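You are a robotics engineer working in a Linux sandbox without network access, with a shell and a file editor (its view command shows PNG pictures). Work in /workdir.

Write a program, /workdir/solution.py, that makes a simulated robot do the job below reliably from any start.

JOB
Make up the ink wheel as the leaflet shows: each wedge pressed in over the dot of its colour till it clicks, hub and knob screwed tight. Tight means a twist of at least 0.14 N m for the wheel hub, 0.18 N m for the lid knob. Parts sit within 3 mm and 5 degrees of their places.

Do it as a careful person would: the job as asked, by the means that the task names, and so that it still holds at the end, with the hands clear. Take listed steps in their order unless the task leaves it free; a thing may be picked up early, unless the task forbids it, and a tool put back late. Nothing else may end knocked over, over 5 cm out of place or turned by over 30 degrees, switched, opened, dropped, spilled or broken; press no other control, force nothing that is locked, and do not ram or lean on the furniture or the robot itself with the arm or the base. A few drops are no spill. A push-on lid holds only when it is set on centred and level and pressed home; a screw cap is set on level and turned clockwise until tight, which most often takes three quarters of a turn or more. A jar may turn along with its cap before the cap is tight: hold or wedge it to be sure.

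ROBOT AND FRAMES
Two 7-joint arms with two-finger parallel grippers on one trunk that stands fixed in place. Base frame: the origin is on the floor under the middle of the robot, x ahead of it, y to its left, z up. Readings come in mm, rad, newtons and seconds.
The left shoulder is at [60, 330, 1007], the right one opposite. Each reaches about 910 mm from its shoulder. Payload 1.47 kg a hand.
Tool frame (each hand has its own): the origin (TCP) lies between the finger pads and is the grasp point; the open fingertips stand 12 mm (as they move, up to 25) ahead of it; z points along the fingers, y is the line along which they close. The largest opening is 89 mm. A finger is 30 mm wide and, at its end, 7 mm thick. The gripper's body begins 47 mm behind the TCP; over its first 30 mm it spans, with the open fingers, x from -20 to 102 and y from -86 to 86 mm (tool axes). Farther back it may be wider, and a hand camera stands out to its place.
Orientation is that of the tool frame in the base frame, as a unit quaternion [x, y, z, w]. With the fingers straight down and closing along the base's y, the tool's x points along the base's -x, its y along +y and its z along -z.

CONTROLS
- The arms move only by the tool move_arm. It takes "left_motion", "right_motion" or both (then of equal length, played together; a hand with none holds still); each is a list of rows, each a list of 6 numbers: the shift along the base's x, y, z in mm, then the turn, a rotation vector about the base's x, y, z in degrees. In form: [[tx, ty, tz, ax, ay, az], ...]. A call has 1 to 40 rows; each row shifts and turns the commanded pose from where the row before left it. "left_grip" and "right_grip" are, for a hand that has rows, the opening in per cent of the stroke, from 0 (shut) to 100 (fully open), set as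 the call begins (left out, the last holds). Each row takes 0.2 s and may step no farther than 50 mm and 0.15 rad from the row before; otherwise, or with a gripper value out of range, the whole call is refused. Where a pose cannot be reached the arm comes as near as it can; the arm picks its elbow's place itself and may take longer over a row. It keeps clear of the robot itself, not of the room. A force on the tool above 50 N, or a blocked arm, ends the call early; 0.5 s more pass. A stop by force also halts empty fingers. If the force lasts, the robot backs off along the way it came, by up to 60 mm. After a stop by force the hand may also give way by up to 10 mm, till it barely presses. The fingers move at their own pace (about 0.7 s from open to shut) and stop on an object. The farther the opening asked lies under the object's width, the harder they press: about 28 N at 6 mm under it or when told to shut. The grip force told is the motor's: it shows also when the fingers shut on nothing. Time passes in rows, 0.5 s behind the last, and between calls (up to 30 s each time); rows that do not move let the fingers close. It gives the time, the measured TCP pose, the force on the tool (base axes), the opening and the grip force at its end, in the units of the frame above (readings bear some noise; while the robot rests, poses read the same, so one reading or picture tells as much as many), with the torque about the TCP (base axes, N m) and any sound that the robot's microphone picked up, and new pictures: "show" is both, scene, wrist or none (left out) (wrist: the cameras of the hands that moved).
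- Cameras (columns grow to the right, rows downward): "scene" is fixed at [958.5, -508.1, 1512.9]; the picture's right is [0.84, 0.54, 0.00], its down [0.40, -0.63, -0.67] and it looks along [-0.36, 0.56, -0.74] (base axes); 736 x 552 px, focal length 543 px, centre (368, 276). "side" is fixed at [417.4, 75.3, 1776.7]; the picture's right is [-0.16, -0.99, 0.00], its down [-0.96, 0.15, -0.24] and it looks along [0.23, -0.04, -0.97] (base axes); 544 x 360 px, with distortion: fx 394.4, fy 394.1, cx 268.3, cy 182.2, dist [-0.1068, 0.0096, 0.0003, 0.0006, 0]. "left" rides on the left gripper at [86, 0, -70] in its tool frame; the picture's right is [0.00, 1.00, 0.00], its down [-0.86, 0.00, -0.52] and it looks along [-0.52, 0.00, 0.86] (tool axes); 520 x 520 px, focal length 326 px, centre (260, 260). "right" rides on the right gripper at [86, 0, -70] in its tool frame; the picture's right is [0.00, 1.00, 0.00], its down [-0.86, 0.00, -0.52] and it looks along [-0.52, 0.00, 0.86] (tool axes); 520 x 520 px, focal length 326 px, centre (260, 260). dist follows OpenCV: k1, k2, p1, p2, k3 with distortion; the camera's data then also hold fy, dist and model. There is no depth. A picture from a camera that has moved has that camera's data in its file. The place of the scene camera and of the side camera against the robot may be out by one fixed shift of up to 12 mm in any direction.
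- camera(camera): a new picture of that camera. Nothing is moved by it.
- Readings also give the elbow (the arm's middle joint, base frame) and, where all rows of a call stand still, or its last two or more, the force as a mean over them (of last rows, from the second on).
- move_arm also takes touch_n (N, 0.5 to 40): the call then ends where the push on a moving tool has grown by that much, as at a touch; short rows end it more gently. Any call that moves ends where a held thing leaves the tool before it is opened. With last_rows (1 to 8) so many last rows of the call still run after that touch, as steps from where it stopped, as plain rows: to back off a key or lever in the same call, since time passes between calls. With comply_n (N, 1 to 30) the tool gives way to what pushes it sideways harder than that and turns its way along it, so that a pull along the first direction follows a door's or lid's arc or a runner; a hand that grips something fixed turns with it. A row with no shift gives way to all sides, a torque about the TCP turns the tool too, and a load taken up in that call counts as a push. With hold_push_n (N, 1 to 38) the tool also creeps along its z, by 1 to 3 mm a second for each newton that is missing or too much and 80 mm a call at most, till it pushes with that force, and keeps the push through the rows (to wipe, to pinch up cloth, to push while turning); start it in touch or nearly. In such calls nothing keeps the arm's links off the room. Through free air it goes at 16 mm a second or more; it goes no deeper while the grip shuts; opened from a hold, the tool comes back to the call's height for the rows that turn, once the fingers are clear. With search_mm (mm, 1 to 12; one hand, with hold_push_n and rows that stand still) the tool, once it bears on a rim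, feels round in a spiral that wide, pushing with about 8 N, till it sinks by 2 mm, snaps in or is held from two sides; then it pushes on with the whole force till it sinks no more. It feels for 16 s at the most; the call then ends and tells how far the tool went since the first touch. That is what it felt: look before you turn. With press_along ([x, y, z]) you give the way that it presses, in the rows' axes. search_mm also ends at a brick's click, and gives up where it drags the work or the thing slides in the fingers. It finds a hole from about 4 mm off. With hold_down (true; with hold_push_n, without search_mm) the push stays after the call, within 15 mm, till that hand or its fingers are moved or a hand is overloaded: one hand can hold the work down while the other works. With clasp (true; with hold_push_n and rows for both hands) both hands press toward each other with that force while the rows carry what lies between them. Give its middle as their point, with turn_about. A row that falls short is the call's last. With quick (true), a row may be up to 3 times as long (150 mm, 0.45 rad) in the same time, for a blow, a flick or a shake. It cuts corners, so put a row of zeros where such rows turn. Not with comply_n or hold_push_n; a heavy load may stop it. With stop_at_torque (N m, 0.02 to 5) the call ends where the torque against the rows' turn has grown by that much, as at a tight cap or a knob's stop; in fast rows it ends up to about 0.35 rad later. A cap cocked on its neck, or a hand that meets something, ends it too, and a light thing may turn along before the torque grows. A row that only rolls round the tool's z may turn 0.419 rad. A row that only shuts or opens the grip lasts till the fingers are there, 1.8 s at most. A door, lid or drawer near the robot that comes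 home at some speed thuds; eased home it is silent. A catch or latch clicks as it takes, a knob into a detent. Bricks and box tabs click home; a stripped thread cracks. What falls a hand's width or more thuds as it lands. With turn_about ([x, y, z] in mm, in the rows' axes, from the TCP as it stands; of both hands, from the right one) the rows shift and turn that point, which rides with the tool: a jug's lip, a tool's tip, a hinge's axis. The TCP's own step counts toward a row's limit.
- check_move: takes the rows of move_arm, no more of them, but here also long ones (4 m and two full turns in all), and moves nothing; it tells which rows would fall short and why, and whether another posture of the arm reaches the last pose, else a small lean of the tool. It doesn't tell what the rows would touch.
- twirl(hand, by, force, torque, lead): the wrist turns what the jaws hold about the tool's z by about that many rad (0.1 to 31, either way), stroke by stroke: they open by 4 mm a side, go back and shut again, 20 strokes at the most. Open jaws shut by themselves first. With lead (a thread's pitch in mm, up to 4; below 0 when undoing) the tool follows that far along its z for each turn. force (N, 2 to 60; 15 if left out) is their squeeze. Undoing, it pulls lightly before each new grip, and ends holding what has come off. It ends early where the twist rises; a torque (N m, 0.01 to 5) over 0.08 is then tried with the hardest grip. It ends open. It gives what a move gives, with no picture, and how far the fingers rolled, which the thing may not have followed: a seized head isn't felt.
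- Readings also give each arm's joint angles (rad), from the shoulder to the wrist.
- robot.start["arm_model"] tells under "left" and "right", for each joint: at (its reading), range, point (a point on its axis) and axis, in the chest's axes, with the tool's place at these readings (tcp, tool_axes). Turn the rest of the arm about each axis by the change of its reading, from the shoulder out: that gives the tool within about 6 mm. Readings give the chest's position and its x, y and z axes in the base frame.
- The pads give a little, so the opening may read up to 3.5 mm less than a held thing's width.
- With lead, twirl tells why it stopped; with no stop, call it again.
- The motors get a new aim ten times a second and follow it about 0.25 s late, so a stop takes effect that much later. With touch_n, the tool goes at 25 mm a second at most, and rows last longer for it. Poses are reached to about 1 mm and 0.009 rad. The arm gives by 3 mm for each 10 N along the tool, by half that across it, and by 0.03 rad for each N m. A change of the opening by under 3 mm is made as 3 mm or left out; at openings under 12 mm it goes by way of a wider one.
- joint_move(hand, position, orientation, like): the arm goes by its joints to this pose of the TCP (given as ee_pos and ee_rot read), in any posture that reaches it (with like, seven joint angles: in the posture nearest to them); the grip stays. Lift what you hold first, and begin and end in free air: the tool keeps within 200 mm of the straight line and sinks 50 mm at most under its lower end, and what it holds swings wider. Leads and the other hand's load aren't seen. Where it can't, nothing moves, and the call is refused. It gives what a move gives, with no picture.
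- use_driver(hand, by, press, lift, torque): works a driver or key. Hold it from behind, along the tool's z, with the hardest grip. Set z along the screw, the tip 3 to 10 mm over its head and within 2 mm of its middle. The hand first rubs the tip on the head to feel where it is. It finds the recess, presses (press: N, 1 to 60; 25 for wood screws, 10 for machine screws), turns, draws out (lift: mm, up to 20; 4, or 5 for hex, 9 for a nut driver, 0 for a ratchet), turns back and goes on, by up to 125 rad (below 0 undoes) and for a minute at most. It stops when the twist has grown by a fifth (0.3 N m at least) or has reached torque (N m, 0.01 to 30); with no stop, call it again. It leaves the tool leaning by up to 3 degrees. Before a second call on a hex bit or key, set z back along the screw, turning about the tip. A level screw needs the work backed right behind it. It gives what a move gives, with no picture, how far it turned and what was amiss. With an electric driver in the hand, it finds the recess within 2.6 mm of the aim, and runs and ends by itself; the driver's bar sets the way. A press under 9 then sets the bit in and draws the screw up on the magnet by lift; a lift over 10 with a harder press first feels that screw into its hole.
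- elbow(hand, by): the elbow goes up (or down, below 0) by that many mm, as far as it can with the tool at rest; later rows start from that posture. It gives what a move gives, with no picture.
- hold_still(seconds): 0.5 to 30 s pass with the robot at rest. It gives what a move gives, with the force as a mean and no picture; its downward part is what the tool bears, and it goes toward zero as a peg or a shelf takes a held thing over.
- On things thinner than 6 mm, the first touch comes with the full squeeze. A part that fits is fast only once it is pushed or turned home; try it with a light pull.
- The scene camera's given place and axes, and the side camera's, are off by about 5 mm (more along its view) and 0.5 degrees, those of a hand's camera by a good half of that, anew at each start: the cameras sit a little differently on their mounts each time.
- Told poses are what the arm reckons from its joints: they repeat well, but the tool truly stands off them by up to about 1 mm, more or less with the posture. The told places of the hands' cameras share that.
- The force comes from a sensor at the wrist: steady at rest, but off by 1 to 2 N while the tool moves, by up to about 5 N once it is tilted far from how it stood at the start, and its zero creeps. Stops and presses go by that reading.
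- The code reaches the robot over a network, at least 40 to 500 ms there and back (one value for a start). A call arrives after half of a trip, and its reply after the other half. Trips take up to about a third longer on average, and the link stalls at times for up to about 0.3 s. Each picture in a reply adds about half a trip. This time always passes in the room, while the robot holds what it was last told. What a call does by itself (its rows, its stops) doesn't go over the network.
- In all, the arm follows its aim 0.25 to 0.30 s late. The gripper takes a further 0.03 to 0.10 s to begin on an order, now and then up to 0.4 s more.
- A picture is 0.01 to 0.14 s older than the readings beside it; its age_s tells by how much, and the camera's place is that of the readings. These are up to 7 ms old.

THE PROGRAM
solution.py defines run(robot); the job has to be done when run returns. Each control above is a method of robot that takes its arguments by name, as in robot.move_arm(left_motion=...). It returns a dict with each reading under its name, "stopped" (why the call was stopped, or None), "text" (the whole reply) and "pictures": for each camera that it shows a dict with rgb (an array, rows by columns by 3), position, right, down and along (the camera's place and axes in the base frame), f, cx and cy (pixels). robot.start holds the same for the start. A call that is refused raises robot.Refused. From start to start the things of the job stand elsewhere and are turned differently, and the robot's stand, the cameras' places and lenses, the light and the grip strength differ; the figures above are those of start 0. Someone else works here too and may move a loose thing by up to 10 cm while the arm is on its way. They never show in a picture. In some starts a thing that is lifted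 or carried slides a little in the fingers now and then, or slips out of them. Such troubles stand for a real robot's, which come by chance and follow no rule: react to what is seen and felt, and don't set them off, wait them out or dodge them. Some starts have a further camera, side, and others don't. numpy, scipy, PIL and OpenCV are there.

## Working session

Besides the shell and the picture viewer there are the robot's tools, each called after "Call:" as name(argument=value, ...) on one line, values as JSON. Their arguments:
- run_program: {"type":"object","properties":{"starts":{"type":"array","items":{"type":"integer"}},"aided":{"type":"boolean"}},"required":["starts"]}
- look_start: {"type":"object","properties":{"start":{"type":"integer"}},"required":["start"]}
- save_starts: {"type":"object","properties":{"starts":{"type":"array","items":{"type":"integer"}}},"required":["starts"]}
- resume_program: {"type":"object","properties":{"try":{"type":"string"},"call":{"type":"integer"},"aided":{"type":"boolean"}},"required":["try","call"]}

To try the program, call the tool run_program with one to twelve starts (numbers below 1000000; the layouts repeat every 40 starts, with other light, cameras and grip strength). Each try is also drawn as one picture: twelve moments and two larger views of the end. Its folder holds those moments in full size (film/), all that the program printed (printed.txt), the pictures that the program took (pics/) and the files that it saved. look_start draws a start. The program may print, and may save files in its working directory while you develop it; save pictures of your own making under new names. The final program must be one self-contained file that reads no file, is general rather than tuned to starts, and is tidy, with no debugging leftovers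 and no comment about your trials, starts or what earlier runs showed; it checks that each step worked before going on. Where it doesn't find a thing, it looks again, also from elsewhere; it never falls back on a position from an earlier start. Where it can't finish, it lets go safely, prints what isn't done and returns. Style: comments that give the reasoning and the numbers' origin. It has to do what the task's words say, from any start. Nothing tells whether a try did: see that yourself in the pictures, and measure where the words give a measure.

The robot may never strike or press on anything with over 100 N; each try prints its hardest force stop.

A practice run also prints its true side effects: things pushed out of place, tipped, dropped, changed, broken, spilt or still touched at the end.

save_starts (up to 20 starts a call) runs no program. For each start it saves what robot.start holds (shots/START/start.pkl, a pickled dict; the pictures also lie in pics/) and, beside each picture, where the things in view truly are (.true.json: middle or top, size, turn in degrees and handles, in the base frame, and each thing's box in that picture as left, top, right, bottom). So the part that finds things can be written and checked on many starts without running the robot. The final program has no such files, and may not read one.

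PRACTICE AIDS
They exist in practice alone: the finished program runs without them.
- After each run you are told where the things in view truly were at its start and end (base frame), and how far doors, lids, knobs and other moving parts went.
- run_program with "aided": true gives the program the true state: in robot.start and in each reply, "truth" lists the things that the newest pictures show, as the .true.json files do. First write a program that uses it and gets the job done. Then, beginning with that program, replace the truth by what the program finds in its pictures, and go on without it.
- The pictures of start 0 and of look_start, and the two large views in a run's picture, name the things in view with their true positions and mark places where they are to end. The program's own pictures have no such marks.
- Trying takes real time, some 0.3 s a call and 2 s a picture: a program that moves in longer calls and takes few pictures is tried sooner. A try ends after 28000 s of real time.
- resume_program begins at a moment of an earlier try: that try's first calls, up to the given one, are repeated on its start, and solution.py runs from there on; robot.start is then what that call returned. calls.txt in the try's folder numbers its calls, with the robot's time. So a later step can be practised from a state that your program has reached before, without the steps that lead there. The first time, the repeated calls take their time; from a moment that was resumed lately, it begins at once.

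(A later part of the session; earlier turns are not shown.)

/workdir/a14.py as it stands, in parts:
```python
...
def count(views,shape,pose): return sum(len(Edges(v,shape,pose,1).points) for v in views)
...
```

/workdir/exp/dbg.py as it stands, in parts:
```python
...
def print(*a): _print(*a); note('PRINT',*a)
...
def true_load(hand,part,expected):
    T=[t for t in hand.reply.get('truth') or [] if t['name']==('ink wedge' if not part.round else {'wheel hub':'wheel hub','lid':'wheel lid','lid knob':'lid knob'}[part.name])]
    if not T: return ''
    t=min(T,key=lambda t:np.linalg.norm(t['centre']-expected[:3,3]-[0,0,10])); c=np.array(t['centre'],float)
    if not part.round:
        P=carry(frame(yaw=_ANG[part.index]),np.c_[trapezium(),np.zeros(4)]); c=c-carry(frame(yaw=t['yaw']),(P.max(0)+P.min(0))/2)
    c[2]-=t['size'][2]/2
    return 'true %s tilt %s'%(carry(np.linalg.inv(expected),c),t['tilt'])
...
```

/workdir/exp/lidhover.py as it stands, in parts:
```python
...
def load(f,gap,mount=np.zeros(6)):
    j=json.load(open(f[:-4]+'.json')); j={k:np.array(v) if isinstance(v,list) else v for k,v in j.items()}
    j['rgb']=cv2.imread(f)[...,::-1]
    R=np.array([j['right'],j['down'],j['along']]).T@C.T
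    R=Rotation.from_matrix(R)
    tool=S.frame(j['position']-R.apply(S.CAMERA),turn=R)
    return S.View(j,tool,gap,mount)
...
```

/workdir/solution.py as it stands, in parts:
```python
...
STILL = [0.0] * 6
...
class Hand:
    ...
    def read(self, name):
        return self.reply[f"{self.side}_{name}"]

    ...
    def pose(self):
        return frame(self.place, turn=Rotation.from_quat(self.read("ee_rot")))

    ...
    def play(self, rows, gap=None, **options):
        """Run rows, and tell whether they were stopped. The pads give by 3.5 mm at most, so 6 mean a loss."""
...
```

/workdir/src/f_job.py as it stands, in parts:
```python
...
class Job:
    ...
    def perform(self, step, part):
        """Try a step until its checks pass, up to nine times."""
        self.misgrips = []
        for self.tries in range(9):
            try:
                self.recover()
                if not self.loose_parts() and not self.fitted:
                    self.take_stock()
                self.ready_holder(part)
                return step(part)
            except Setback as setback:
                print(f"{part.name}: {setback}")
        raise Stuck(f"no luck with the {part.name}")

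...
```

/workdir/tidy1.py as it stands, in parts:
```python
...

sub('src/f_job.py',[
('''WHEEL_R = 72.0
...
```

Call:
run_program(starts=[362,363,367,368,370,375,378,379,383,391,395,398])

```text
start 362: the program ran to its end; ended at 1371 s after 641 calls; force stops 0; side effects: none; picture: runs/040_start362/film.png
truly, at the start (base frame, mm): round pad holder middle [744.0, -14.0, 759.0], turned 5.0 degrees; ink wedge middle [639.0, 289.0, 765.0], turned -93.0 degrees; ink wedge middle [731.0, 260.0, 765.0], turned -48.0 degrees; ink wedge middle [618.0, 139.0, 765.0], turned 61.0 degrees; ink wedge middle [725.0, 381.0, 765.0], turned 27.0 degrees; ink wedge middle [734.0, 142.0, 765.0], turned 72.0 degrees; ink wedge middle [637.0, 230.0, 765.0], turned -63.0 degrees; ink wedge middle [716.0, 319.0, 765.0], turned -33.0 degrees; ink wedge middle [602.0, 398.0, 765.0], turned 30.0 degrees; ink wedge middle [720.0, 197.0, 765.0], turned 57.0 degrees; wheel lid middle [667.0, -315.0, 773.0], turned -12.0 degrees; wheel hub middle [662.0, -162.0, 781.0], turned 5.0 degrees; lid knob middle [605.0, -155.0, 764.0], turned 166.0 degrees; ink wedge tray middle [682.0, 263.0, 755.0], turned -88.0 degrees
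truly, at the end (base frame, mm): round pad holder middle [691.0, -18.0, 759.0], turned -70.0 degrees; ink wedge middle [732.0, -3.0, 765.0], turned -70.0 degrees; ink wedge middle [738.0, -36.0, 765.0], turned -69.0 degrees; ink wedge middle [717.0, -55.0, 765.0], turned -70.0 degrees; ink wedge middle [680.0, -66.0, 765.0], turned -70.0 degrees; ink wedge middle [659.0, -53.0, 765.0], turned -70.0 degrees; ink wedge middle [644.0, -13.0, 765.0], turned -70.0 degrees; ink wedge middle [651.0, 11.0, 765.0], turned -70.0 degrees; ink wedge middle [686.0, 27.0, 765.0], turned -70.0 degrees; ink wedge middle [715.0, 26.0, 765.0], turned -70.0 degrees; wheel lid middle [691.0, -18.0, 783.0], turned 43.0 degrees; wheel hub middle [691.0, -18.0, 786.0], turned 25.0 degrees; lid knob middle [691.0, -18.0, 810.0], turned -170.0 degrees; lid tray middle [640.0, -285.0, 755.0], turned -87.0 degrees; ink wedge tray middle [682.0, 263.0, 755.0], turned -88.0 degrees
green wedge: the fingers landed on something
The ink wheel is made up.

start 363: the program ran to its end; ended at 2057 s after 860 calls; force stops 0; side effects: none; picture: runs/040_start363/film.png
truly, at the start (base frame, mm): round pad holder middle [732.0, -63.0, 759.0], turned -155.0 degrees; ink wedge middle [663.0, 269.0, 765.0], turned -94.0 degrees; ink wedge middle [755.0, 237.0, 765.0], turned -49.0 degrees; ink wedge middle [667.0, 144.0, 765.0], turned -4.0 degrees; ink wedge middle [751.0, 358.0, 765.0], turned 26.0 degrees; ink wedge middle [754.0, 120.0, 765.0], turned 71.0 degrees; ink wedge middle [660.0, 210.0, 765.0], turned -64.0 degrees; ink wedge middle [741.0, 297.0, 765.0], turned -34.0 degrees; ink wedge middle [660.0, 336.0, 765.0], turned 11.0 degrees; ink wedge middle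 [742.0, 174.0, 765.0], turned 56.0 degrees; wheel lid middle [649.0, -381.0, 773.0], turned -94.0 degrees; wheel hub middle [679.0, -225.0, 781.0], turned -46.0 degrees; lid knob middle [616.0, -233.0, 764.0], turned -94.0 degrees; lid tray middle [651.0, -346.0, 755.0], turned -94.0 degrees
truly, at the end (base frame, mm): round pad holder middle [700.0, -35.0, 759.0], turned -61.0 degrees; ink wedge middle [738.0, -14.0, 765.0], turned -61.0 degrees; ink wedge middle [749.0, -46.0, 765.0], turned -61.0 degrees; ink wedge middle [731.0, -68.0, 765.0], turned -62.0 degrees; ink wedge middle [696.0, -84.0, 765.0], turned -61.0 degrees; ink wedge middle [673.0, -74.0, 765.0], turned -62.0 degrees; ink wedge middle [653.0, -37.0, 765.0], turned -61.0 degrees; ink wedge middle [657.0, -12.0, 765.0], turned -61.0 degrees; ink wedge middle [689.0, 8.0, 765.0], turned -61.0 degrees; ink wedge middle [717.0, 12.0, 765.0], turned -61.0 degrees; wheel lid middle [701.0, -35.0, 783.0], turned -27.0 degrees; wheel hub middle [700.0, -35.0, 786.0], turned -11.0 degrees; lid knob middle [700.0, -35.0, 810.0], turned 167.0 degrees; lid tray middle [651.0, -346.0, 755.0], turned -94.0 degrees; ink wedge tray middle [706.0, 242.0, 755.0], turned -89.0 degrees
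orange wedge: the fingers landed on something
teal wedge: it slipped out of the fingers
teal wedge: the fingers landed on something
lid knob: it did not go over the pin
The ink wheel is made up.

start 367: the program ran to its end; ended at 1267 s after 606 calls; force stops 0; side effects: none; picture: runs/040_start367/film.png
truly, at the start (base frame, mm): round pad holder middle [638.0, -100.0, 759.0], turned -95.0 degrees; ink wedge middle [610.0, 228.0, 765.0], turned -92.0 degrees; ink wedge middle [703.0, 200.0, 765.0], turned -47.0 degrees; ink wedge middle [619.0, 103.0, 765.0], turned -2.0 degrees; ink wedge middle [694.0, 321.0, 765.0], turned 28.0 degrees; ink wedge middle [707.0, 83.0, 765.0], turned 73.0 degrees; ink wedge middle [609.0, 168.0, 765.0], turned -62.0 degrees; ink wedge middle [686.0, 259.0, 765.0], turned -32.0 degrees; ink wedge middle [604.0, 295.0, 765.0], turned 13.0 degrees; ink wedge middle [693.0, 137.0, 765.0], turned 58.0 degrees; wheel lid middle [567.0, -400.0, 773.0], turned 2.0 degrees; wheel hub middle [651.0, -240.0, 781.0], turned -55.0 degrees; lid knob middle [575.0, -235.0, 764.0], turned -76.0 degrees; ink wedge tray middle [654.0, 202.0, 755.0], turned -87.0 degrees; lid tray middle [598.0, -370.0, 755.0], turned -96.0 degrees
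truly, at the end (base frame, mm): round pad holder middle [641.0, -97.0, 759.0], turned -81.0 degrees; ink wedge middle [683.0, -90.0, 765.0], turned -81.0 degrees; ink wedge middle [683.0, -123.0, 765.0], turned -81.0 degrees; ink wedge middle [658.0, -138.0, 765.0], turned -81.0 degrees; ink wedge middle [620.0, -141.0, 765.0], turned -81.0 degrees; ink wedge middle [602.0, -124.0, 765.0], turned -81.0 degrees; ink wedge middle [595.0, -83.0, 765.0], turned -81.0 degrees; ink wedge middle [607.0, -61.0, 765.0], turned -81.0 degrees; ink wedge middle [644.0, -52.0, 765.0], turned -81.0 degrees; ink wedge middle [672.0, -58.0, 765.0], turned -81.0 degrees; wheel lid middle [641.0, -97.0, 783.0], turned 54.0 degrees; wheel hub middle [641.0, -97.0, 786.0], turned -35.0 degrees; lid knob middle [641.0, -97.0, 810.0], turned -59.0 degrees; lid tray middle [598.0, -370.0, 755.0], turned -96.0 degrees; ink wedge tray middle [654.0, 202.0, 755.0], turned -87.0 degrees
The ink wheel is made up.

start 368: the program ran to its end; ended at 2034 s after 951 calls; force stops 0; side effects: none; picture: runs/040_start368/film.png
truly, at the start (base frame, mm): round pad holder middle [674.0, -56.0, 759.0], turned 0.0 degrees; ink wedge middle [562.0, 272.0, 765.0], turned -85.0 degrees; ink wedge middle [657.0, 255.0, 765.0], turned -40.0 degrees; ink wedge middle [584.0, 115.0, 765.0], turned -74.0 degrees; ink wedge middle [635.0, 374.0, 765.0], turned 35.0 degrees; ink wedge middle [675.0, 139.0, 765.0], turned 80.0 degrees; ink wedge middle [567.0, 213.0, 765.0], turned -55.0 degrees; ink wedge middle [634.0, 312.0, 765.0], turned -25.0 degrees; ink wedge middle [528.0, 331.0, 765.0], turned -173.0 degrees; ink wedge middle [654.0, 191.0, 765.0], turned 65.0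 degrees; wheel lid middle [596.0, -394.0, 773.0], turned -91.0 degrees; wheel hub middle [641.0, -250.0, 781.0], turned -91.0 degrees; lid knob middle [565.0, -222.0, 764.0], turned 177.0 degrees; ink wedge tray middle [608.0, 252.0, 755.0], turned -80.0 degrees; lid tray middle [597.0, -359.0, 755.0], turned -91.0 degrees
truly, at the end (base frame, mm): round pad holder middle [582.0, -52.0, 759.0], turned -64.0 degrees; ink wedge middle [620.0, -34.0, 765.0], turned -64.0 degrees; ink wedge middle [630.0, -66.0, 765.0], turned -64.0 degrees; ink wedge middle [610.0, -87.0, 765.0], turned -64.0 degrees; ink wedge middle [574.0, -101.0, 765.0], turned -65.0 degrees; ink wedge middle [552.0, -90.0, 765.0], turned -64.0 degrees; ink wedge middle [534.0, -52.0, 765.0], turned -65.0 degrees; ink wedge middle [539.0, -27.0, 765.0], turned -64.0 degrees; ink wedge middle [573.0, -8.0, 765.0], turned -64.0 degrees; ink wedge middle [601.0, -6.0, 765.0], turned -65.0 degrees; wheel lid middle [581.0, -52.0, 783.0], turned -50.0 degrees; wheel hub middle [582.0, -52.0, 786.0], turned -76.0 degrees; lid knob middle [582.0, -52.0, 810.0], turned -168.0 degrees; lid tray middle [597.0, -359.0, 755.0], turned -91.0 degrees; ink wedge tray middle [608.0, 252.0, 755.0], turned -80.0 degrees
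yellow wedge: the fingers did not close on the stud
yellow wedge: the holder is not where it was
lid: it slipped out of the fingers
lid: it did not go over the pin
lid: it has slid in the fingers
lid: it slipped out of the fingers
lid: it has slid in the fingers
lid: it did not go over the pin
lid: it slipped out of the fingers
lid: the fingers landed on something
The ink wheel is made up.

start 370: the program ran to its end; ended at 1784 s after 819 calls; force stops 0; side effects: none; picture: runs/040_start370/film.png
truly, at the start (base frame, mm): round pad holder middle [669.0, 2.0, 759.0], turned -174.0 degrees; ink wedge middle [552.0, 329.0, 765.0], turned -93.0 degrees; ink wedge middle [644.0, 300.0, 765.0], turned -48.0 degrees; ink wedge middle [553.0, 168.0, 765.0], turned 180.0 degrees; ink wedge middle [638.0, 421.0, 765.0], turned 27.0 degrees; ink wedge middle [646.0, 182.0, 765.0], turned 72.0 degrees; ink wedge middle [549.0, 270.0, 765.0], turned -63.0 degrees; ink wedge middle [628.0, 360.0, 765.0], turned -33.0 degrees; ink wedge middle [512.0, 437.0, 765.0], turned 111.0 degrees; ink wedge middle [633.0, 237.0, 765.0], turned 57.0 degrees; wheel lid middle [586.0, -343.0, 773.0], turned 138.0 degrees; wheel hub middle [631.0, -166.0, 781.0], turned -83.0 degrees; lid knob middle [501.0, -155.0, 764.0], turned 66.0 degrees; ink wedge tray middle [595.0, 303.0, 755.0], turned -88.0 degrees; lid tray middle [603.0, -280.0, 755.0], turned -83.0 degrees
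truly, at the end (base frame, mm): round pad holder middle [676.0, -1.0, 759.0], turned -101.0 degrees; ink wedge middle [718.0, -8.0, 765.0], turned -101.0 degrees; ink wedge middle [706.0, -40.0, 765.0], turned -101.0 degrees; ink wedge middle [678.0, -45.0, 765.0], turned -100.0 degrees; ink wedge middle [641.0, -36.0, 765.0], turned -100.0 degrees; ink wedge middle [630.0, -14.0, 765.0], turned -101.0 degrees; ink wedge middle [637.0, 28.0, 765.0], turned -101.0 degrees; ink wedge middle [656.0, 44.0, 765.0], turned -101.0 degrees; ink wedge middle [694.0, 40.0, 765.0], turned -101.0 degrees; ink wedge middle [718.0, 25.0, 765.0], turned -101.0 degrees; wheel lid middle [676.0, -1.0, 783.0], turned 163.0 degrees; wheel hub middle [676.0, -1.0, 786.0], turned -93.0 degrees; lid knob middle [676.0, -1.0, 810.0], turned -61.0 degrees; ink wedge tray middle [595.0, 303.0, 755.0], turned -88.0 degrees; lid tray middle [603.0, -281.0, 755.0], turned -83.0 degrees; rocker blotter middle [780.0, -415.0, 778.0], turned -84.0 degrees
green wedge: it slipped out of the fingers
green wedge: it slipped out of the fingers
pink wedge: it slipped out of the fingers
lid knob: it has slid in the fingers
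lid knob: it slipped out of the fingers
The ink wheel is made up.

start 375: the program ran to its end; ended at 1252 s after 636 calls; force stops 0; side effects: none; picture: runs/040_start375/film.png
truly, at the start (base frame, mm): round pad holder middle [722.0, -61.0, 759.0], turned 85.0 degrees; ink wedge middle [660.0, 255.0, 765.0], turned -87.0 degrees; ink wedge middle [754.0, 234.0, 765.0], turned -42.0 degrees; ink wedge middle [704.0, 94.0, 765.0], turned 2.0 degrees; ink wedge middle [737.0, 354.0, 765.0], turned 33.0 degrees; ink wedge middle [767.0, 117.0, 765.0], turned 78.0 degrees; ink wedge middle [654.0, 162.0, 765.0], turned 5.0 degrees; ink wedge middle [733.0, 292.0, 765.0], turned -27.0 degrees; ink wedge middle [649.0, 321.0, 765.0], turned 18.0 degrees; ink wedge middle [749.0, 170.0, 765.0], turned 63.0 degrees; wheel lid middle [690.0, -377.0, 773.0], turned -92.0 degrees; wheel hub middle [765.0, -238.0, 781.0], turned 143.0 degrees; lid knob middle [703.0, -208.0, 764.0], turned -122.0 degrees; lid tray middle [691.0, -342.0, 755.0], turned -92.0 degrees
truly, at the end (base frame, mm): round pad holder middle [691.0, -25.0, 759.0], turned -81.0 degrees; ink wedge middle [733.0, -19.0, 765.0], turned -81.0 degrees; ink wedge middle [733.0, -52.0, 765.0], turned -81.0 degrees; ink wedge middle [708.0, -67.0, 765.0], turned -82.0 degrees; ink wedge middle [670.0, -70.0, 765.0], turned -81.0 degrees; ink wedge middle [652.0, -53.0, 765.0], turned -81.0 degrees; ink wedge middle [645.0, -11.0, 765.0], turned -81.0 degrees; ink wedge middle [658.0, 11.0, 765.0], turned -81.0 degrees; ink wedge middle [695.0, 19.0, 765.0], turned -82.0 degrees; ink wedge middle [723.0, 13.0, 765.0], turned -81.0 degrees; wheel lid middle [691.0, -25.0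, 783.0], turned -51.0 degrees; wheel hub middle [691.0, -25.0, 786.0], turned 161.0 degrees; lid knob middle [691.0, -25.0, 810.0], turned -111.0 degrees; lid tray middle [691.0, -342.0, 755.0], turned -92.0 degrees; ink wedge tray middle [705.0, 232.0, 755.0], turned -82.0 degrees
The ink wheel is made up.

start 378: the program ran to its end; ended at 1217 s after 602 calls; force stops 0; side effects: none; picture: runs/040_start378/film.png
truly, at the start (base frame, mm): round pad holder middle [609.0, -66.0, 759.0], turned 2.0 degrees; ink wedge middle [490.0, 262.0, 765.0], turned -146.0 degrees; ink wedge middle [609.0, 225.0, 765.0], turned -45.0 degrees; ink wedge middle [525.0, 113.0, 765.0], turned 72.0 degrees; ink wedge middle [596.0, 345.0, 765.0], turned 30.0 degrees; ink wedge middle [618.0, 108.0, 765.0], turned 75.0 degrees; ink wedge middle [516.0, 190.0, 765.0], turned -60.0 degrees; ink wedge middle [590.0, 284.0, 765.0], turned -30.0 degrees; ink wedge middle [490.0, 355.0, 765.0], turned -53.0 degrees; ink wedge middle [602.0, 161.0, 765.0], turned 60.0 degrees; wheel lid middle [531.0, -448.0, 773.0], turned -111.0 degrees; wheel hub middle [602.0, -268.0, 781.0], turned 21.0 degrees; lid knob middle [497.0, -248.0, 764.0], turned -93.0 degrees; ink wedge tray middle [560.0, 225.0, 755.0], turned -85.0 degrees; lid tray middle [533.0, -360.0, 755.0], turned -93.0 degrees
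truly, at the end (base frame, mm): round pad holder middle [611.0, -62.0, 759.0], turned -87.0 degrees; ink wedge middle [653.0, -60.0, 765.0], turned -87.0 degrees; ink wedge middle [649.0, -94.0, 765.0], turned -87.0 degrees; ink wedge middle [623.0, -105.0, 765.0], turned -87.0 degrees; ink wedge middle [585.0, -104.0, 765.0], turned -87.0 degrees; ink wedge middle [569.0, -86.0, 765.0], turned -87.0 degrees; ink wedge middle [567.0, -43.0, 765.0], turned -87.0 degrees; ink wedge middle [581.0, -23.0, 765.0], turned -88.0 degrees; ink wedge middle [619.0, -18.0, 765.0], turned -87.0 degrees; ink wedge middle [646.0, -28.0, 765.0], turned -87.0 degrees; wheel lid middle [611.0, -62.0, 783.0], turned -56.0 degrees; wheel hub middle [611.0, -62.0, 786.0], turned 39.0 degrees; lid knob middle [611.0, -62.0, 810.0], turned -78.0 degrees; lid tray middle [533.0, -360.0, 755.0], turned -93.0 degrees; ink wedge tray middle [560.0, 225.0, 755.0], turned -85.0 degrees; rocker blotter middle [730.0, -465.0, 778.0], turned -84.0 degrees
truly, parts that move: seal press die slides from 0 (shut) to 4 (open) mm: -0 at the start, -0 to -0 on the way, -0 at the end
The ink wheel is made up.

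start 379: the program ran to its end; ended at 1098 s after 553 calls; force stops 0; side effects: none; picture: runs/040_start379/film.png
truly, at the start (base frame, mm): round pad holder middle [635.0, -10.0, 759.0], turned -171.0 degrees; ink wedge middle [661.0, 292.0, 765.0], turned -93.0 degrees; ink wedge middle [753.0, 261.0, 765.0], turned -48.0 degrees; ink wedge middle [667.0, 167.0, 765.0], turned -3.0 degrees; ink wedge middle [748.0, 383.0, 765.0], turned 27.0 degrees; ink wedge middle [754.0, 144.0, 765.0], turned 72.0 degrees; ink wedge middle [658.0, 233.0, 765.0], turned -63.0 degrees; ink wedge middle [738.0, 321.0, 765.0], turned -33.0 degrees; ink wedge middle [657.0, 359.0, 765.0], turned 12.0 degrees; ink wedge middle [741.0, 198.0, 765.0], turned 57.0 degrees; wheel lid middle [666.0, -371.0, 773.0], turned 101.0 degrees; wheel hub middle [592.0, -173.0, 781.0], turned -20.0 degrees; lid knob middle [624.0, -235.0, 764.0], turned -101.0 degrees; lid tray middle [648.0, -286.0, 755.0], turned -96.0 degrees
truly, at the end (base frame, mm): round pad holder middle [638.0, 0.0, 759.0], turned 126.0 degrees; ink wedge middle [603.0, -26.0, 765.0], turned 125.0 degrees; ink wedge middle [588.0, 4.0, 765.0], turned 126.0 degrees; ink wedge middle [604.0, 29.0, 765.0], turned 126.0 degrees; ink wedge middle [636.0, 49.0, 765.0], turned 126.0 degrees; ink wedge middle [660.0, 42.0, 765.0], turned 126.0 degrees; ink wedge middle [685.0, 8.0, 765.0], turned 126.0 degrees; ink wedge middle [684.0, -17.0, 765.0], turned 126.0 degrees; ink wedge middle [655.0, -42.0, 765.0], turned 126.0 degrees; ink wedge middle [627.0, -49.0, 765.0], turned 126.0 degrees; wheel lid middle [638.0, -1.0, 783.0], turned 149.0 degrees; wheel hub middle [638.0, 0.0, 786.0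], turned -9.0 degrees; lid knob middle [638.0, 0.0, 810.0], turned -81.0 degrees; lid tray middle [648.0, -286.0, 755.0], turned -96.0 degrees; ink wedge tray middle [704.0, 265.0, 755.0], turned -88.0 degrees
The ink wheel is made up.

start 383: the program ran to its end; ended at 1516 s after 728 calls; force stops 0; side effects: none; picture: runs/040_start383/film.png
truly, at the start (base frame, mm): round pad holder middle [684.0, 9.0, 759.0], turned -54.0 degrees; ink wedge middle [592.0, 324.0, 765.0], turned -94.0 degrees; ink wedge middle [684.0, 293.0, 765.0], turned -49.0 degrees; ink wedge middle [566.0, 168.0, 765.0], turned -80.0 degrees; ink wedge middle [679.0, 414.0, 765.0], turned 26.0 degrees; ink wedge middle [684.0, 176.0, 765.0], turned 71.0 degrees; ink wedge middle [588.0, 265.0, 765.0], turned -64.0 degrees; ink wedge middle [669.0, 353.0, 765.0], turned -34.0 degrees; ink wedge middle [552.0, 428.0, 765.0], turned 137.0 degrees; ink wedge middle [672.0, 230.0, 765.0], turned 56.0 degrees; wheel lid middle [664.0, -332.0, 773.0], turned -86.0 degrees; wheel hub middle [692.0, -201.0, 781.0], turned -96.0 degrees; lid knob middle [628.0, -185.0, 764.0], turned 106.0 degrees; ink wedge tray middle [635.0, 297.0, 755.0], turned -89.0 degrees
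truly, at the end (base frame, mm): round pad holder middle [676.0, 12.0, 759.0], turned -73.0 degrees; ink wedge middle [717.0, 24.0, 765.0], turned -73.0 degrees; ink wedge middle [722.0, -9.0, 765.0], turned -73.0 degrees; ink wedge middle [699.0, -27.0, 765.0], turned -73.0 degrees; ink wedge middle [662.0, -35.0, 765.0], turned -74.0 degrees; ink wedge middle [641.0, -21.0, 765.0], turned -74.0 degrees; ink wedge middle [629.0, 20.0, 765.0], turned -73.0 degrees; ink wedge middle [638.0, 43.0, 765.0], turned -73.0 degrees; ink wedge middle [674.0, 56.0, 765.0], turned -73.0 degrees; ink wedge middle [703.0, 54.0, 765.0], turned -73.0 degrees; wheel lid middle [676.0, 12.0, 783.0], turned -35.0 degrees; wheel hub middle [676.0, 12.0, 786.0], turned -74.0 degrees; lid knob middle [676.0, 12.0, 810.0], turned 128.0 degrees; ink wedge tray middle [635.0, 297.0, 755.0], turned -89.0 degrees; lid tray middle [640.0, -307.0, 755.0], turned -96.0 degrees
orange wedge: the fingers landed on something
orange wedge: it slipped out of the fingers
The ink wheel is made up.

start 391: the program ran to its end; ended at 1526 s after 721 calls; force stops 0; side effects: none; picture: runs/040_start391/film.png
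truly, at the start (base frame, mm): round pad holder middle [683.0, 41.0, 759.0], turned -23.0 degrees; ink wedge middle [632.0, 351.0, 765.0], turned -90.0 degrees; ink wedge middle [725.0, 325.0, 765.0], turned -45.0 degrees; ink wedge middle [622.0, 187.0, 765.0], turned 147.0 degrees; ink wedge middle [714.0, 446.0, 765.0], turned 30.0 degrees; ink wedge middle [732.0, 208.0, 765.0], turned 75.0 degrees; ink wedge middle [612.0, 263.0, 765.0], turned -51.0 degrees; ink wedge middle [707.0, 384.0, 765.0], turned -30.0 degrees; ink wedge middle [624.0, 417.0, 765.0], turned 15.0 degrees; ink wedge middle [717.0, 262.0, 765.0], turned 60.0 degrees; wheel lid middle [650.0, -309.0, 773.0], turned -88.0 degrees; wheel hub middle [723.0, -171.0, 781.0], turned -3.0 degrees; lid knob middle [573.0, -203.0, 764.0], turned -175.0 degrees; lid tray middle [649.0, -274.0, 755.0], turned -88.0 degrees; ink wedge tray middle [676.0, 326.0, 755.0], turned -85.0 degrees
truly, at the end (base frame, mm): round pad holder middle [670.0, 30.0, 759.0], turned -72.0 degrees; ink wedge middle [711.0, 43.0, 765.0], turned -72.0 degrees; ink wedge middle [716.0, 10.0, 765.0], turned -72.0 degrees; ink wedge middle [694.0, -8.0, 765.0], turned -72.0 degrees; ink wedge middle [657.0, -18.0, 765.0], turned -72.0 degrees; ink wedge middle [636.0, -4.0, 765.0], turned -71.0 degrees; ink wedge middle [623.0, 36.0, 765.0], turned -71.0 degrees; ink wedge middle [631.0, 59.0, 765.0], turned -72.0 degrees; ink wedge middle [667.0, 74.0, 765.0], turned -72.0 degrees; ink wedge middle [695.0, 73.0, 765.0], turned -72.0 degrees; wheel lid middle [670.0, 30.0, 783.0], turned 131.0 degrees; wheel hub middle [670.0, 30.0, 786.0], turned 20.0 degrees; lid knob middle [670.0, 30.0, 810.0], turned -158.0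 degrees; lid tray middle [654.0, -275.0, 755.0], turned -90.0 degrees; ink wedge tray middle [676.0, 326.0, 755.0], turned -85.0 degrees
yellow wedge: the fingers did not close on it
orange wedge: it slipped out of the fingers
lid: it has slid in the fingers
The ink wheel is made up.

start 395: the program ran to its end; ended at 1599 s after 714 calls; force stops 0; side effects: none; picture: runs/040_start395/film.png
truly, at the start (base frame, mm): round pad holder middle [714.0, 26.0, 759.0], turned -5.0 degrees; ink wedge middle [663.0, 391.0, 765.0], turned 112.0 degrees; ink wedge middle [768.0, 311.0, 765.0], turned -63.0 degrees; ink wedge middle [615.0, 230.0, 765.0], turned 48.0 degrees; ink wedge middle [793.0, 430.0, 765.0], turned 12.0 degrees; ink wedge middle [765.0, 172.0, 765.0], turned -42.0 degrees; ink wedge middle [669.0, 307.0, 765.0], turned -78.0 degrees; ink wedge middle [768.0, 373.0, 765.0], turned -48.0 degrees; ink wedge middle [705.0, 463.0, 765.0], turned 76.0 degrees; ink wedge middle [741.0, 253.0, 765.0], turned 42.0 degrees; wheel lid middle [718.0, -297.0, 773.0], turned -88.0 degrees; wheel hub middle [726.0, -125.0, 781.0], turned 161.0 degrees; lid knob middle [628.0, -140.0, 764.0], turned -155.0 degrees; lid tray middle [717.0, -262.0, 755.0], turned -88.0 degrees
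truly, at the end (base frame, mm): round pad holder middle [681.0, 10.0, 759.0], turned -76.0 degrees; ink wedge middle [723.0, 20.0, 765.0], turned -76.0 degrees; ink wedge middle [726.0, -13.0, 765.0], turned -76.0 degrees; ink wedge middle [702.0, -30.0, 765.0], turned -76.0 degrees; ink wedge middle [665.0, -37.0, 765.0], turned -76.0 degrees; ink wedge middle [645.0, -21.0, 765.0], turned -76.0 degrees; ink wedge middle [635.0, 20.0, 765.0], turned -76.0 degrees; ink wedge middle [645.0, 42.0, 765.0], turned -76.0 degrees; ink wedge middle [681.0, 54.0, 765.0], turned -76.0 degrees; ink wedge middle [710.0, 51.0, 765.0], turned -76.0 degrees; wheel lid middle [681.0, 9.0, 783.0], turned -43.0 degrees; wheel hub middle [681.0, 10.0, 786.0], turned 175.0 degrees; lid knob middle [681.0, 10.0, 810.0], turned -132.0 degrees; ink wedge tray middle [721.0, 327.0, 755.0], turned -103.0 degrees; lid tray middle [718.0, -262.0, 755.0], turned -88.0 degrees
The ink wheel is made up.

start 398: the program ran to its end; ended at 1312 s after 631 calls; force stops 0; side effects: none; picture: runs/040_start398/film.png
truly, at the start (base frame, mm): round pad holder middle [703.0, 28.0, 759.0], turned -97.0 degrees; ink wedge middle [647.0, 359.0, 765.0], turned -93.0 degrees; ink wedge middle [738.0, 328.0, 765.0], turned -48.0 degrees; ink wedge middle [652.0, 234.0, 765.0], turned -3.0 degrees; ink wedge middle [734.0, 449.0, 765.0], turned 27.0 degrees; ink wedge middle [740.0, 211.0, 765.0], turned 72.0 degrees; ink wedge middle [644.0, 299.0, 765.0], turned -63.0 degrees; ink wedge middle [724.0, 388.0, 765.0], turned -33.0 degrees; ink wedge middle [628.0, 435.0, 765.0], turned 111.0 degrees; ink wedge middle [727.0, 265.0, 765.0], turned 57.0 degrees; wheel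 lid middle [613.0, -340.0, 773.0], turned -167.0 degrees; wheel hub middle [713.0, -175.0, 781.0], turned 163.0 degrees; lid knob middle [571.0, -209.0, 764.0], turned 178.0 degrees; lid tray middle [642.0, -292.0, 755.0], turned -94.0 degrees
truly, at the end (base frame, mm): round pad holder middle [676.0, 15.0, 759.0], turned -75.0 degrees; ink wedge middle [718.0, 26.0, 765.0], turned -75.0 degrees; ink wedge middle [721.0, -7.0, 765.0], turned -75.0 degrees; ink wedge middle [698.0, -24.0, 765.0], turned -75.0 degrees; ink wedge middle [660.0, -31.0, 765.0], turned -75.0 degrees; ink wedge middle [641.0, -16.0, 765.0], turned -75.0 degrees; ink wedge middle [630.0, 25.0, 765.0], turned -75.0 degrees; ink wedge middle [639.0, 47.0, 765.0], turned -75.0 degrees; ink wedge middle [675.0, 60.0, 765.0], turned -75.0 degrees; ink wedge middle [704.0, 57.0, 765.0], turned -75.0 degrees; wheel lid middle [676.0, 16.0, 783.0], turned -121.0 degrees; wheel hub middle [676.0, 15.0, 786.0], turned -179.0 degrees; lid knob middle [676.0, 15.0, 810.0], turned -166.0 degrees; lid tray middle [647.0, -292.0, 755.0], turned -95.0 degrees; ink wedge tray middle [689.0, 332.0, 755.0], turned -88.0 degrees
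The ink wheel is made up.
```

```bash
cd /workdir
python3 - <<'E'
import glob,os,json,numpy as np
num=lambda f:int(os.path.basename(f).split('_')[0])
C=np.array([[0,1,0],[-0.857,0,-0.515],[-0.515,0,0.857]]).T
for f in sorted(glob.glob('runs/040_start368/pics/*right.png'),key=num):
    if num(f)<500: continue
    j=json.load(open(f[:-4]+'.json')); R=np.array([j['right'],j['down'],j['along']]).T@C.T
    t=np.array(j['position'])-R@np.array([86.25,0,-69.9]); print(num(f),'%.0f,%.0f,%.0f'%tuple(t),end=' | ')
E
```

```text
503 550,-68,860 | 505 592,-341,860 | 507 595,-298,860 | 509 587,-356,860 | 511 609,-342,860 | 514 589,-328,860 | 528 578,-52,874 | 595 552,-66,860 | 597 593,-388,860 | 599 595,-298,860 | 601 587,-356,860 | 603 609,-343,860 | 605 588,-330,859 | 617 579,-52,874 | 627 552,-67,860 | 629 598,-187,860 | 631 574,-95,860 | 633 588,-152,860 | 635 605,-133,860 | 638 579,-128,860 | 642 532,-179,1001 | 645 531,-99,1001 | 671 614,-358,859 | 674 611,-268,860 | 685 580,-53,875 | 697 552,-68,859 | 699 614,-359,860 | 701 612,-268,860 | 703 607,-327,860 | 705 628,-314,860 | 708 605,-302,860 | 720 579,-53,875 | 786 553,-67,860 | 788 606,-172,860 | 791 574,-57,860 | 794 591,-113,860 | 797 606,-92,859 | 799 580,-89,859 | 802 532,-139,999 | 804 532,-59,1000 | 823 623,-239,859 | 826 630,-329,859 | 838 553,-67,860 | 840 628,-330,859 | 842 621,-240,860 | 844 619,-299,860 | 846 640,-284,860 | 849 618,-272,859 | 851 565,-323,1000 | 853 565,-244,1000 | 873 604,-364,860 | 875 601,-274,860 | 884 581,-55,876 | 895 572,-263,851 | 897 554,-178,851 | 906 580,-55,847 | 916 554,-68,860 | 
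```

```bash
cd /workdir && python3 - <<'E'
import cv2,numpy as np
ims=[]
for n in (503,505,511,528,595,597,603,617,627,631,671,674,685,697,699,705,720,786,791,823,838,840,846,884):
    im=cv2.imread('runs/040_start368/pics/%d_right.png'%n)
    im=cv2.resize(im,(250,250),interpolation=cv2.INTER_AREA)
    cv2.putText(im,str(n),(3,15),0,0.5,(0,255,255),1); ims.append(im)
cv2.imwrite('v/l368.png',np.vstack([np.hstack(ims[i:i+6]) for i in range(0,24,6)]))
E
```

```text
(no output)
```

View /workdir/v/l368.png

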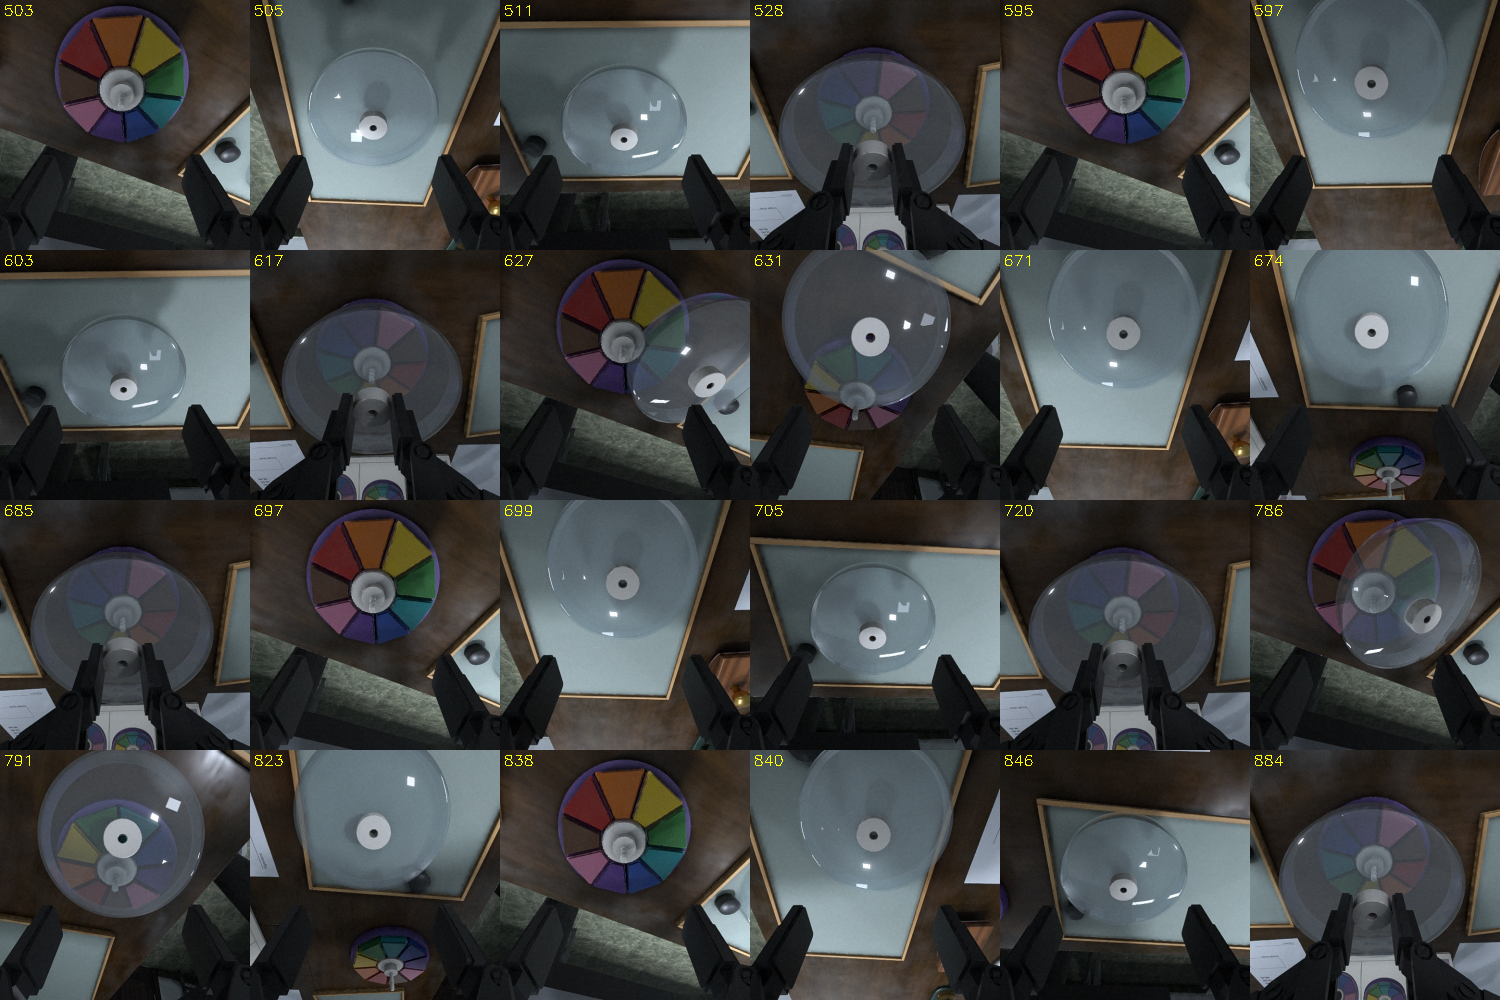

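```bash
cd /workdir && python3 - <<'E'
def show(d,a,b):
    L=[l.split() for l in open(d+'/calls.txt')]
    T={int(l[0]):float(l[1]) for l in L}
    print(d,a,' '.join('%.1f'%(T[i]-T[i-1]) for i in range(a,b)))
show('runs/040_start368',528,594)
show('runs/040_start368',720,786)
show('runs/040_start368',884,894)
E
python3 - <<'E'
import glob,os,json,numpy as np
os.chdir('/workdir')
num=lambda f:int(os.path.basename(f).split('_')[0])
C=np.array([[0,1,0],[-0.857,0,-0.515],[-0.515,0,0.857]]).T
for f in sorted(glob.glob('runs/040_start363/pics/*right.png'),key=num):
    if num(f)<680: continue
    j=json.load(open(f[:-4]+'.json')); R=np.array([j['right'],j['down'],j['along']]).T@C.T
    t=np.array(j['position'])-R@np.array([86.25,0,-69.9]); print(num(f),'%.0f,%.0f,%.0f'%tuple(t),end=' | ')
E
```

```text
runs/040_start368 528 0.9 0.8 1.8 3.0 8.6 1.9 1.0 1.4 1.0 1.0 2.3 0.8 3.6 0.8 5.8 0.8 1.4 0.8 3.7 0.8 3.6 0.8 6.5 1.8 0.8 3.8 0.8 3.8 1.1 2.3 1.1 3.0 0.8 1.1 0.7 0.8 1.2 3.1 0.9 0.8 1.0 2.0 0.8 4.1 0.8 6.5 0.7 1.6 0.8 3.6 0.8 3.6 1.2 0.8 11.7 1.2 0.8 1.1 1.2 0.8 2.0 1.2 2.4 1.2 1.0 2.4
runs/040_start368 720 1.0 0.8 1.0 3.8 0.8 3.9 0.8 6.3 1.2 0.8 1.5 1.2 0.8 3.6 1.2 0.8 3.6 0.8 14.9 1.2 0.8 1.3 0.8 3.7 1.2 0.8 0.8 1.2 3.8 0.8 3.8 1.2 2.4 2.8 8.6 6.0 1.3 1.4 1.0 3.1 0.8 5.8 1.2 0.8 1.0 1.8 0.8 1.2 3.8 0.8 4.1 1.0 1.0 1.6 2.6 0.8 3.8 0.8 5.6 0.8 1.5 0.8 3.6 0.8 3.6 0.8
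runs/040_start368 884 1.2 8.2 1.6 0.8 1.6 1.0 0.8 10.1 1.4 0.8
687 693,-41,875 | 698 622,-277,851 | 700 606,-190,851 | 712 696,-40,846 | 791 667,-54,860 | 793 607,-190,850 | 796 620,-278,850 | 800 604,-222,850 | 803 628,-234,851 | 805 609,-250,850 | 813 697,-38,848 | 825 672,-52,859 | 
```

```bash
cd /workdir && python3 - <<'E'
p='src/f_job.py'
t=open(p).read()
old='''        """Try a step until its checks pass, up to nine times."""
        self.misgrips = []
        for self.tries in range(9):
'''
new='''        """Try a step until its checks pass. A drop costs up to three tries, so twenty allow for several."""
        self.misgrips = []
        for self.tries in range(20):
'''
assert t.count(old)==1
open(p,'w').write(t.replace(old,new))
E
python3 build.py && cp solution.py final_v5.py
cat > exp/e17.py <<'E'
_note=note
def note(*a):
    if a[0]=='lowered':
        h=note.job.right; part=h.held
        h.play([STILL],show='wrist')
        a=a+(true_load(h,part,h.pose@h.load),h.gap)
    _note(*a)
    note.n,note.t=getattr(note,'n',0),getattr(note,'t',0)
note.n=0; note.t=0
_init=Job.__init__
def _ini(self,robot): _init(self,robot); note.job=self
Job.__init__=_ini
E
python3 build.py exp/dbg.py exp/e17.py
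```

```text
1621 lines
1702 lines
```

Call:
run_program(starts=[368,370], aided=true)

```text
start 368: the program ran to its end; ended at 1311 s after 648 calls; force stops 0; side effects: none; picture: runs/041_start368/film.png
truly, at the start (base frame, mm): round pad holder middle [674.0, -56.0, 759.0], turned 0.0 degrees; ink wedge middle [562.0, 272.0, 765.0], turned -85.0 degrees; ink wedge middle [657.0, 255.0, 765.0], turned -40.0 degrees; ink wedge middle [584.0, 115.0, 765.0], turned -74.0 degrees; ink wedge middle [635.0, 374.0, 765.0], turned 35.0 degrees; ink wedge middle [675.0, 139.0, 765.0], turned 80.0 degrees; ink wedge middle [567.0, 213.0, 765.0], turned -55.0 degrees; ink wedge middle [634.0, 312.0, 765.0], turned -25.0 degrees; ink wedge middle [528.0, 331.0, 765.0], turned -173.0 degrees; ink wedge middle [654.0, 191.0, 765.0], turned 65.0 degrees; wheel lid middle [596.0, -394.0, 773.0], turned -91.0 degrees; wheel hub middle [641.0, -250.0, 781.0], turned -91.0 degrees; lid knob middle [565.0, -222.0, 764.0], turned 177.0 degrees; ink wedge tray middle [608.0, 252.0, 755.0], turned -80.0 degrees; lid tray middle [597.0, -359.0, 755.0], turned -91.0 degrees
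truly, at the end (base frame, mm): round pad holder middle [669.0, -46.0, 759.0], turned -49.0 degrees; ink wedge middle [702.0, -18.0, 765.0], turned -49.0 degrees; ink wedge middle [719.0, -46.0, 765.0], turned -49.0 degrees; ink wedge middle [706.0, -72.0, 765.0], turned -49.0 degrees; ink wedge middle [675.0, -95.0, 765.0], turned -49.0 degrees; ink wedge middle [651.0, -90.0, 765.0], turned -49.0 degrees; ink wedge middle [623.0, -58.0, 765.0], turned -49.0 degrees; ink wedge middle [622.0, -34.0, 765.0], turned -49.0 degrees; ink wedge middle [649.0, -6.0, 765.0], turned -49.0 degrees; ink wedge middle [676.0, 3.0, 765.0], turned -49.0 degrees; wheel lid middle [670.0, -46.0, 783.0], turned -7.0 degrees; wheel hub middle [669.0, -46.0, 786.0], turned 4.0 degrees; lid knob middle [669.0, -46.0, 810.0], turned -137.0 degrees; lid tray middle [597.0, -359.0, 755.0], turned -91.0 degrees; ink wedge tray middle [608.0, 252.0, 755.0], turned -80.0 degrees
wheel hub: it has slid in the fingers
The ink wheel is made up.

start 370: the program ran to its end; ended at 1360 s after 691 calls; force stops 0; side effects: none; picture: runs/041_start370/film.png
truly, at the start (base frame, mm): round pad holder middle [669.0, 2.0, 759.0], turned -174.0 degrees; ink wedge middle [552.0, 329.0, 765.0], turned -93.0 degrees; ink wedge middle [644.0, 300.0, 765.0], turned -48.0 degrees; ink wedge middle [553.0, 168.0, 765.0], turned 180.0 degrees; ink wedge middle [638.0, 421.0, 765.0], turned 27.0 degrees; ink wedge middle [646.0, 182.0, 765.0], turned 72.0 degrees; ink wedge middle [549.0, 270.0, 765.0], turned -63.0 degrees; ink wedge middle [628.0, 360.0, 765.0], turned -33.0 degrees; ink wedge middle [512.0, 437.0, 765.0], turned 111.0 degrees; ink wedge middle [633.0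, 237.0, 765.0], turned 57.0 degrees; wheel lid middle [586.0, -343.0, 773.0], turned 138.0 degrees; wheel hub middle [631.0, -166.0, 781.0], turned -83.0 degrees; lid knob middle [501.0, -155.0, 764.0], turned 66.0 degrees; ink wedge tray middle [595.0, 303.0, 755.0], turned -88.0 degrees; lid tray middle [603.0, -280.0, 755.0], turned -83.0 degrees
truly, at the end (base frame, mm): round pad holder middle [676.0, 6.0, 759.0], turned -95.0 degrees; ink wedge middle [718.0, 2.0, 765.0], turned -95.0 degrees; ink wedge middle [710.0, -30.0, 765.0], turned -95.0 degrees; ink wedge middle [682.0, -38.0, 765.0], turned -95.0 degrees; ink wedge middle [645.0, -32.0, 765.0], turned -95.0 degrees; ink wedge middle [631.0, -12.0, 765.0], turned -95.0 degrees; ink wedge middle [635.0, 31.0, 765.0], turned -95.0 degrees; ink wedge middle [652.0, 49.0, 765.0], turned -95.0 degrees; ink wedge middle [690.0, 48.0, 765.0], turned -95.0 degrees; ink wedge middle [716.0, 35.0, 765.0], turned -95.0 degrees; wheel lid middle [675.0, 5.0, 783.0], turned 169.0 degrees; wheel hub middle [676.0, 6.0, 786.0], turned -88.0 degrees; lid knob middle [676.0, 6.0, 810.0], turned 57.0 degrees; ink wedge tray middle [595.0, 303.0, 755.0], turned -88.0 degrees; lid tray middle [603.0, -280.0, 755.0], turned -83.0 degrees; rocker blotter middle [780.0, -415.0, 778.0], turned -84.0 degrees
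purple wedge: the fingers did not close on it
The ink wheel is made up.
```

```bash
cd /workdir && cp final_v5.py solution.py && md5sum final_v5.py final_v4.py solution.py && diff final_v4.py final_v5.py; wc -l solution.py; python3 -m py_compile solution.py && echo ok; ls
```

```text
e1935fa62ab18881131eb9966be4eb41  final_v5.py
2dd8feb02344d2b5a88c83462989d16e  final_v4.py
e1935fa62ab18881131eb9966be4eb41  solution.py
1586c1586
<         """Try a step until its checks pass, up to nine times."""
---
>         """Try a step until its checks pass. A drop costs up to three tries, so twenty allow for several."""
1588c1588
<         for self.tries in range(9):
---
>         for self.tries in range(20):
1621 solution.py
ok
__pycache__
a1.py
a10.py
a11.py
a12.py
a13.py
a14.py
a15.py
a16.py
a17.py
a18.py
a19.py
a2.py
a20.py
a21.py
a22.py
a23.py
a24.py
a25.py
a26.py
a27.py
a28.py
a29.py
a3.py
a4.py
a5.py
a6.py
a7.py
a8.py
a9.py
base0.py
build.py
cal_r1.npy
cases.py
chk1.py
dev.py
exp
final_v1.py
final_v2.py
final_v3.py
final_v4.py
final_v5.py
m1.py
m2.py
m3.py
mont.py
ortho.py
pics
runs
shots
show1.py
solution.py
src
src_v1
src_v2
src_v3
src_v4
src_v5
start0
t1.py
t2.py
t3.py
t4.py
t5.py
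t6.py
t7.py
tidy1.py
truth.py
v
vis0.py
```

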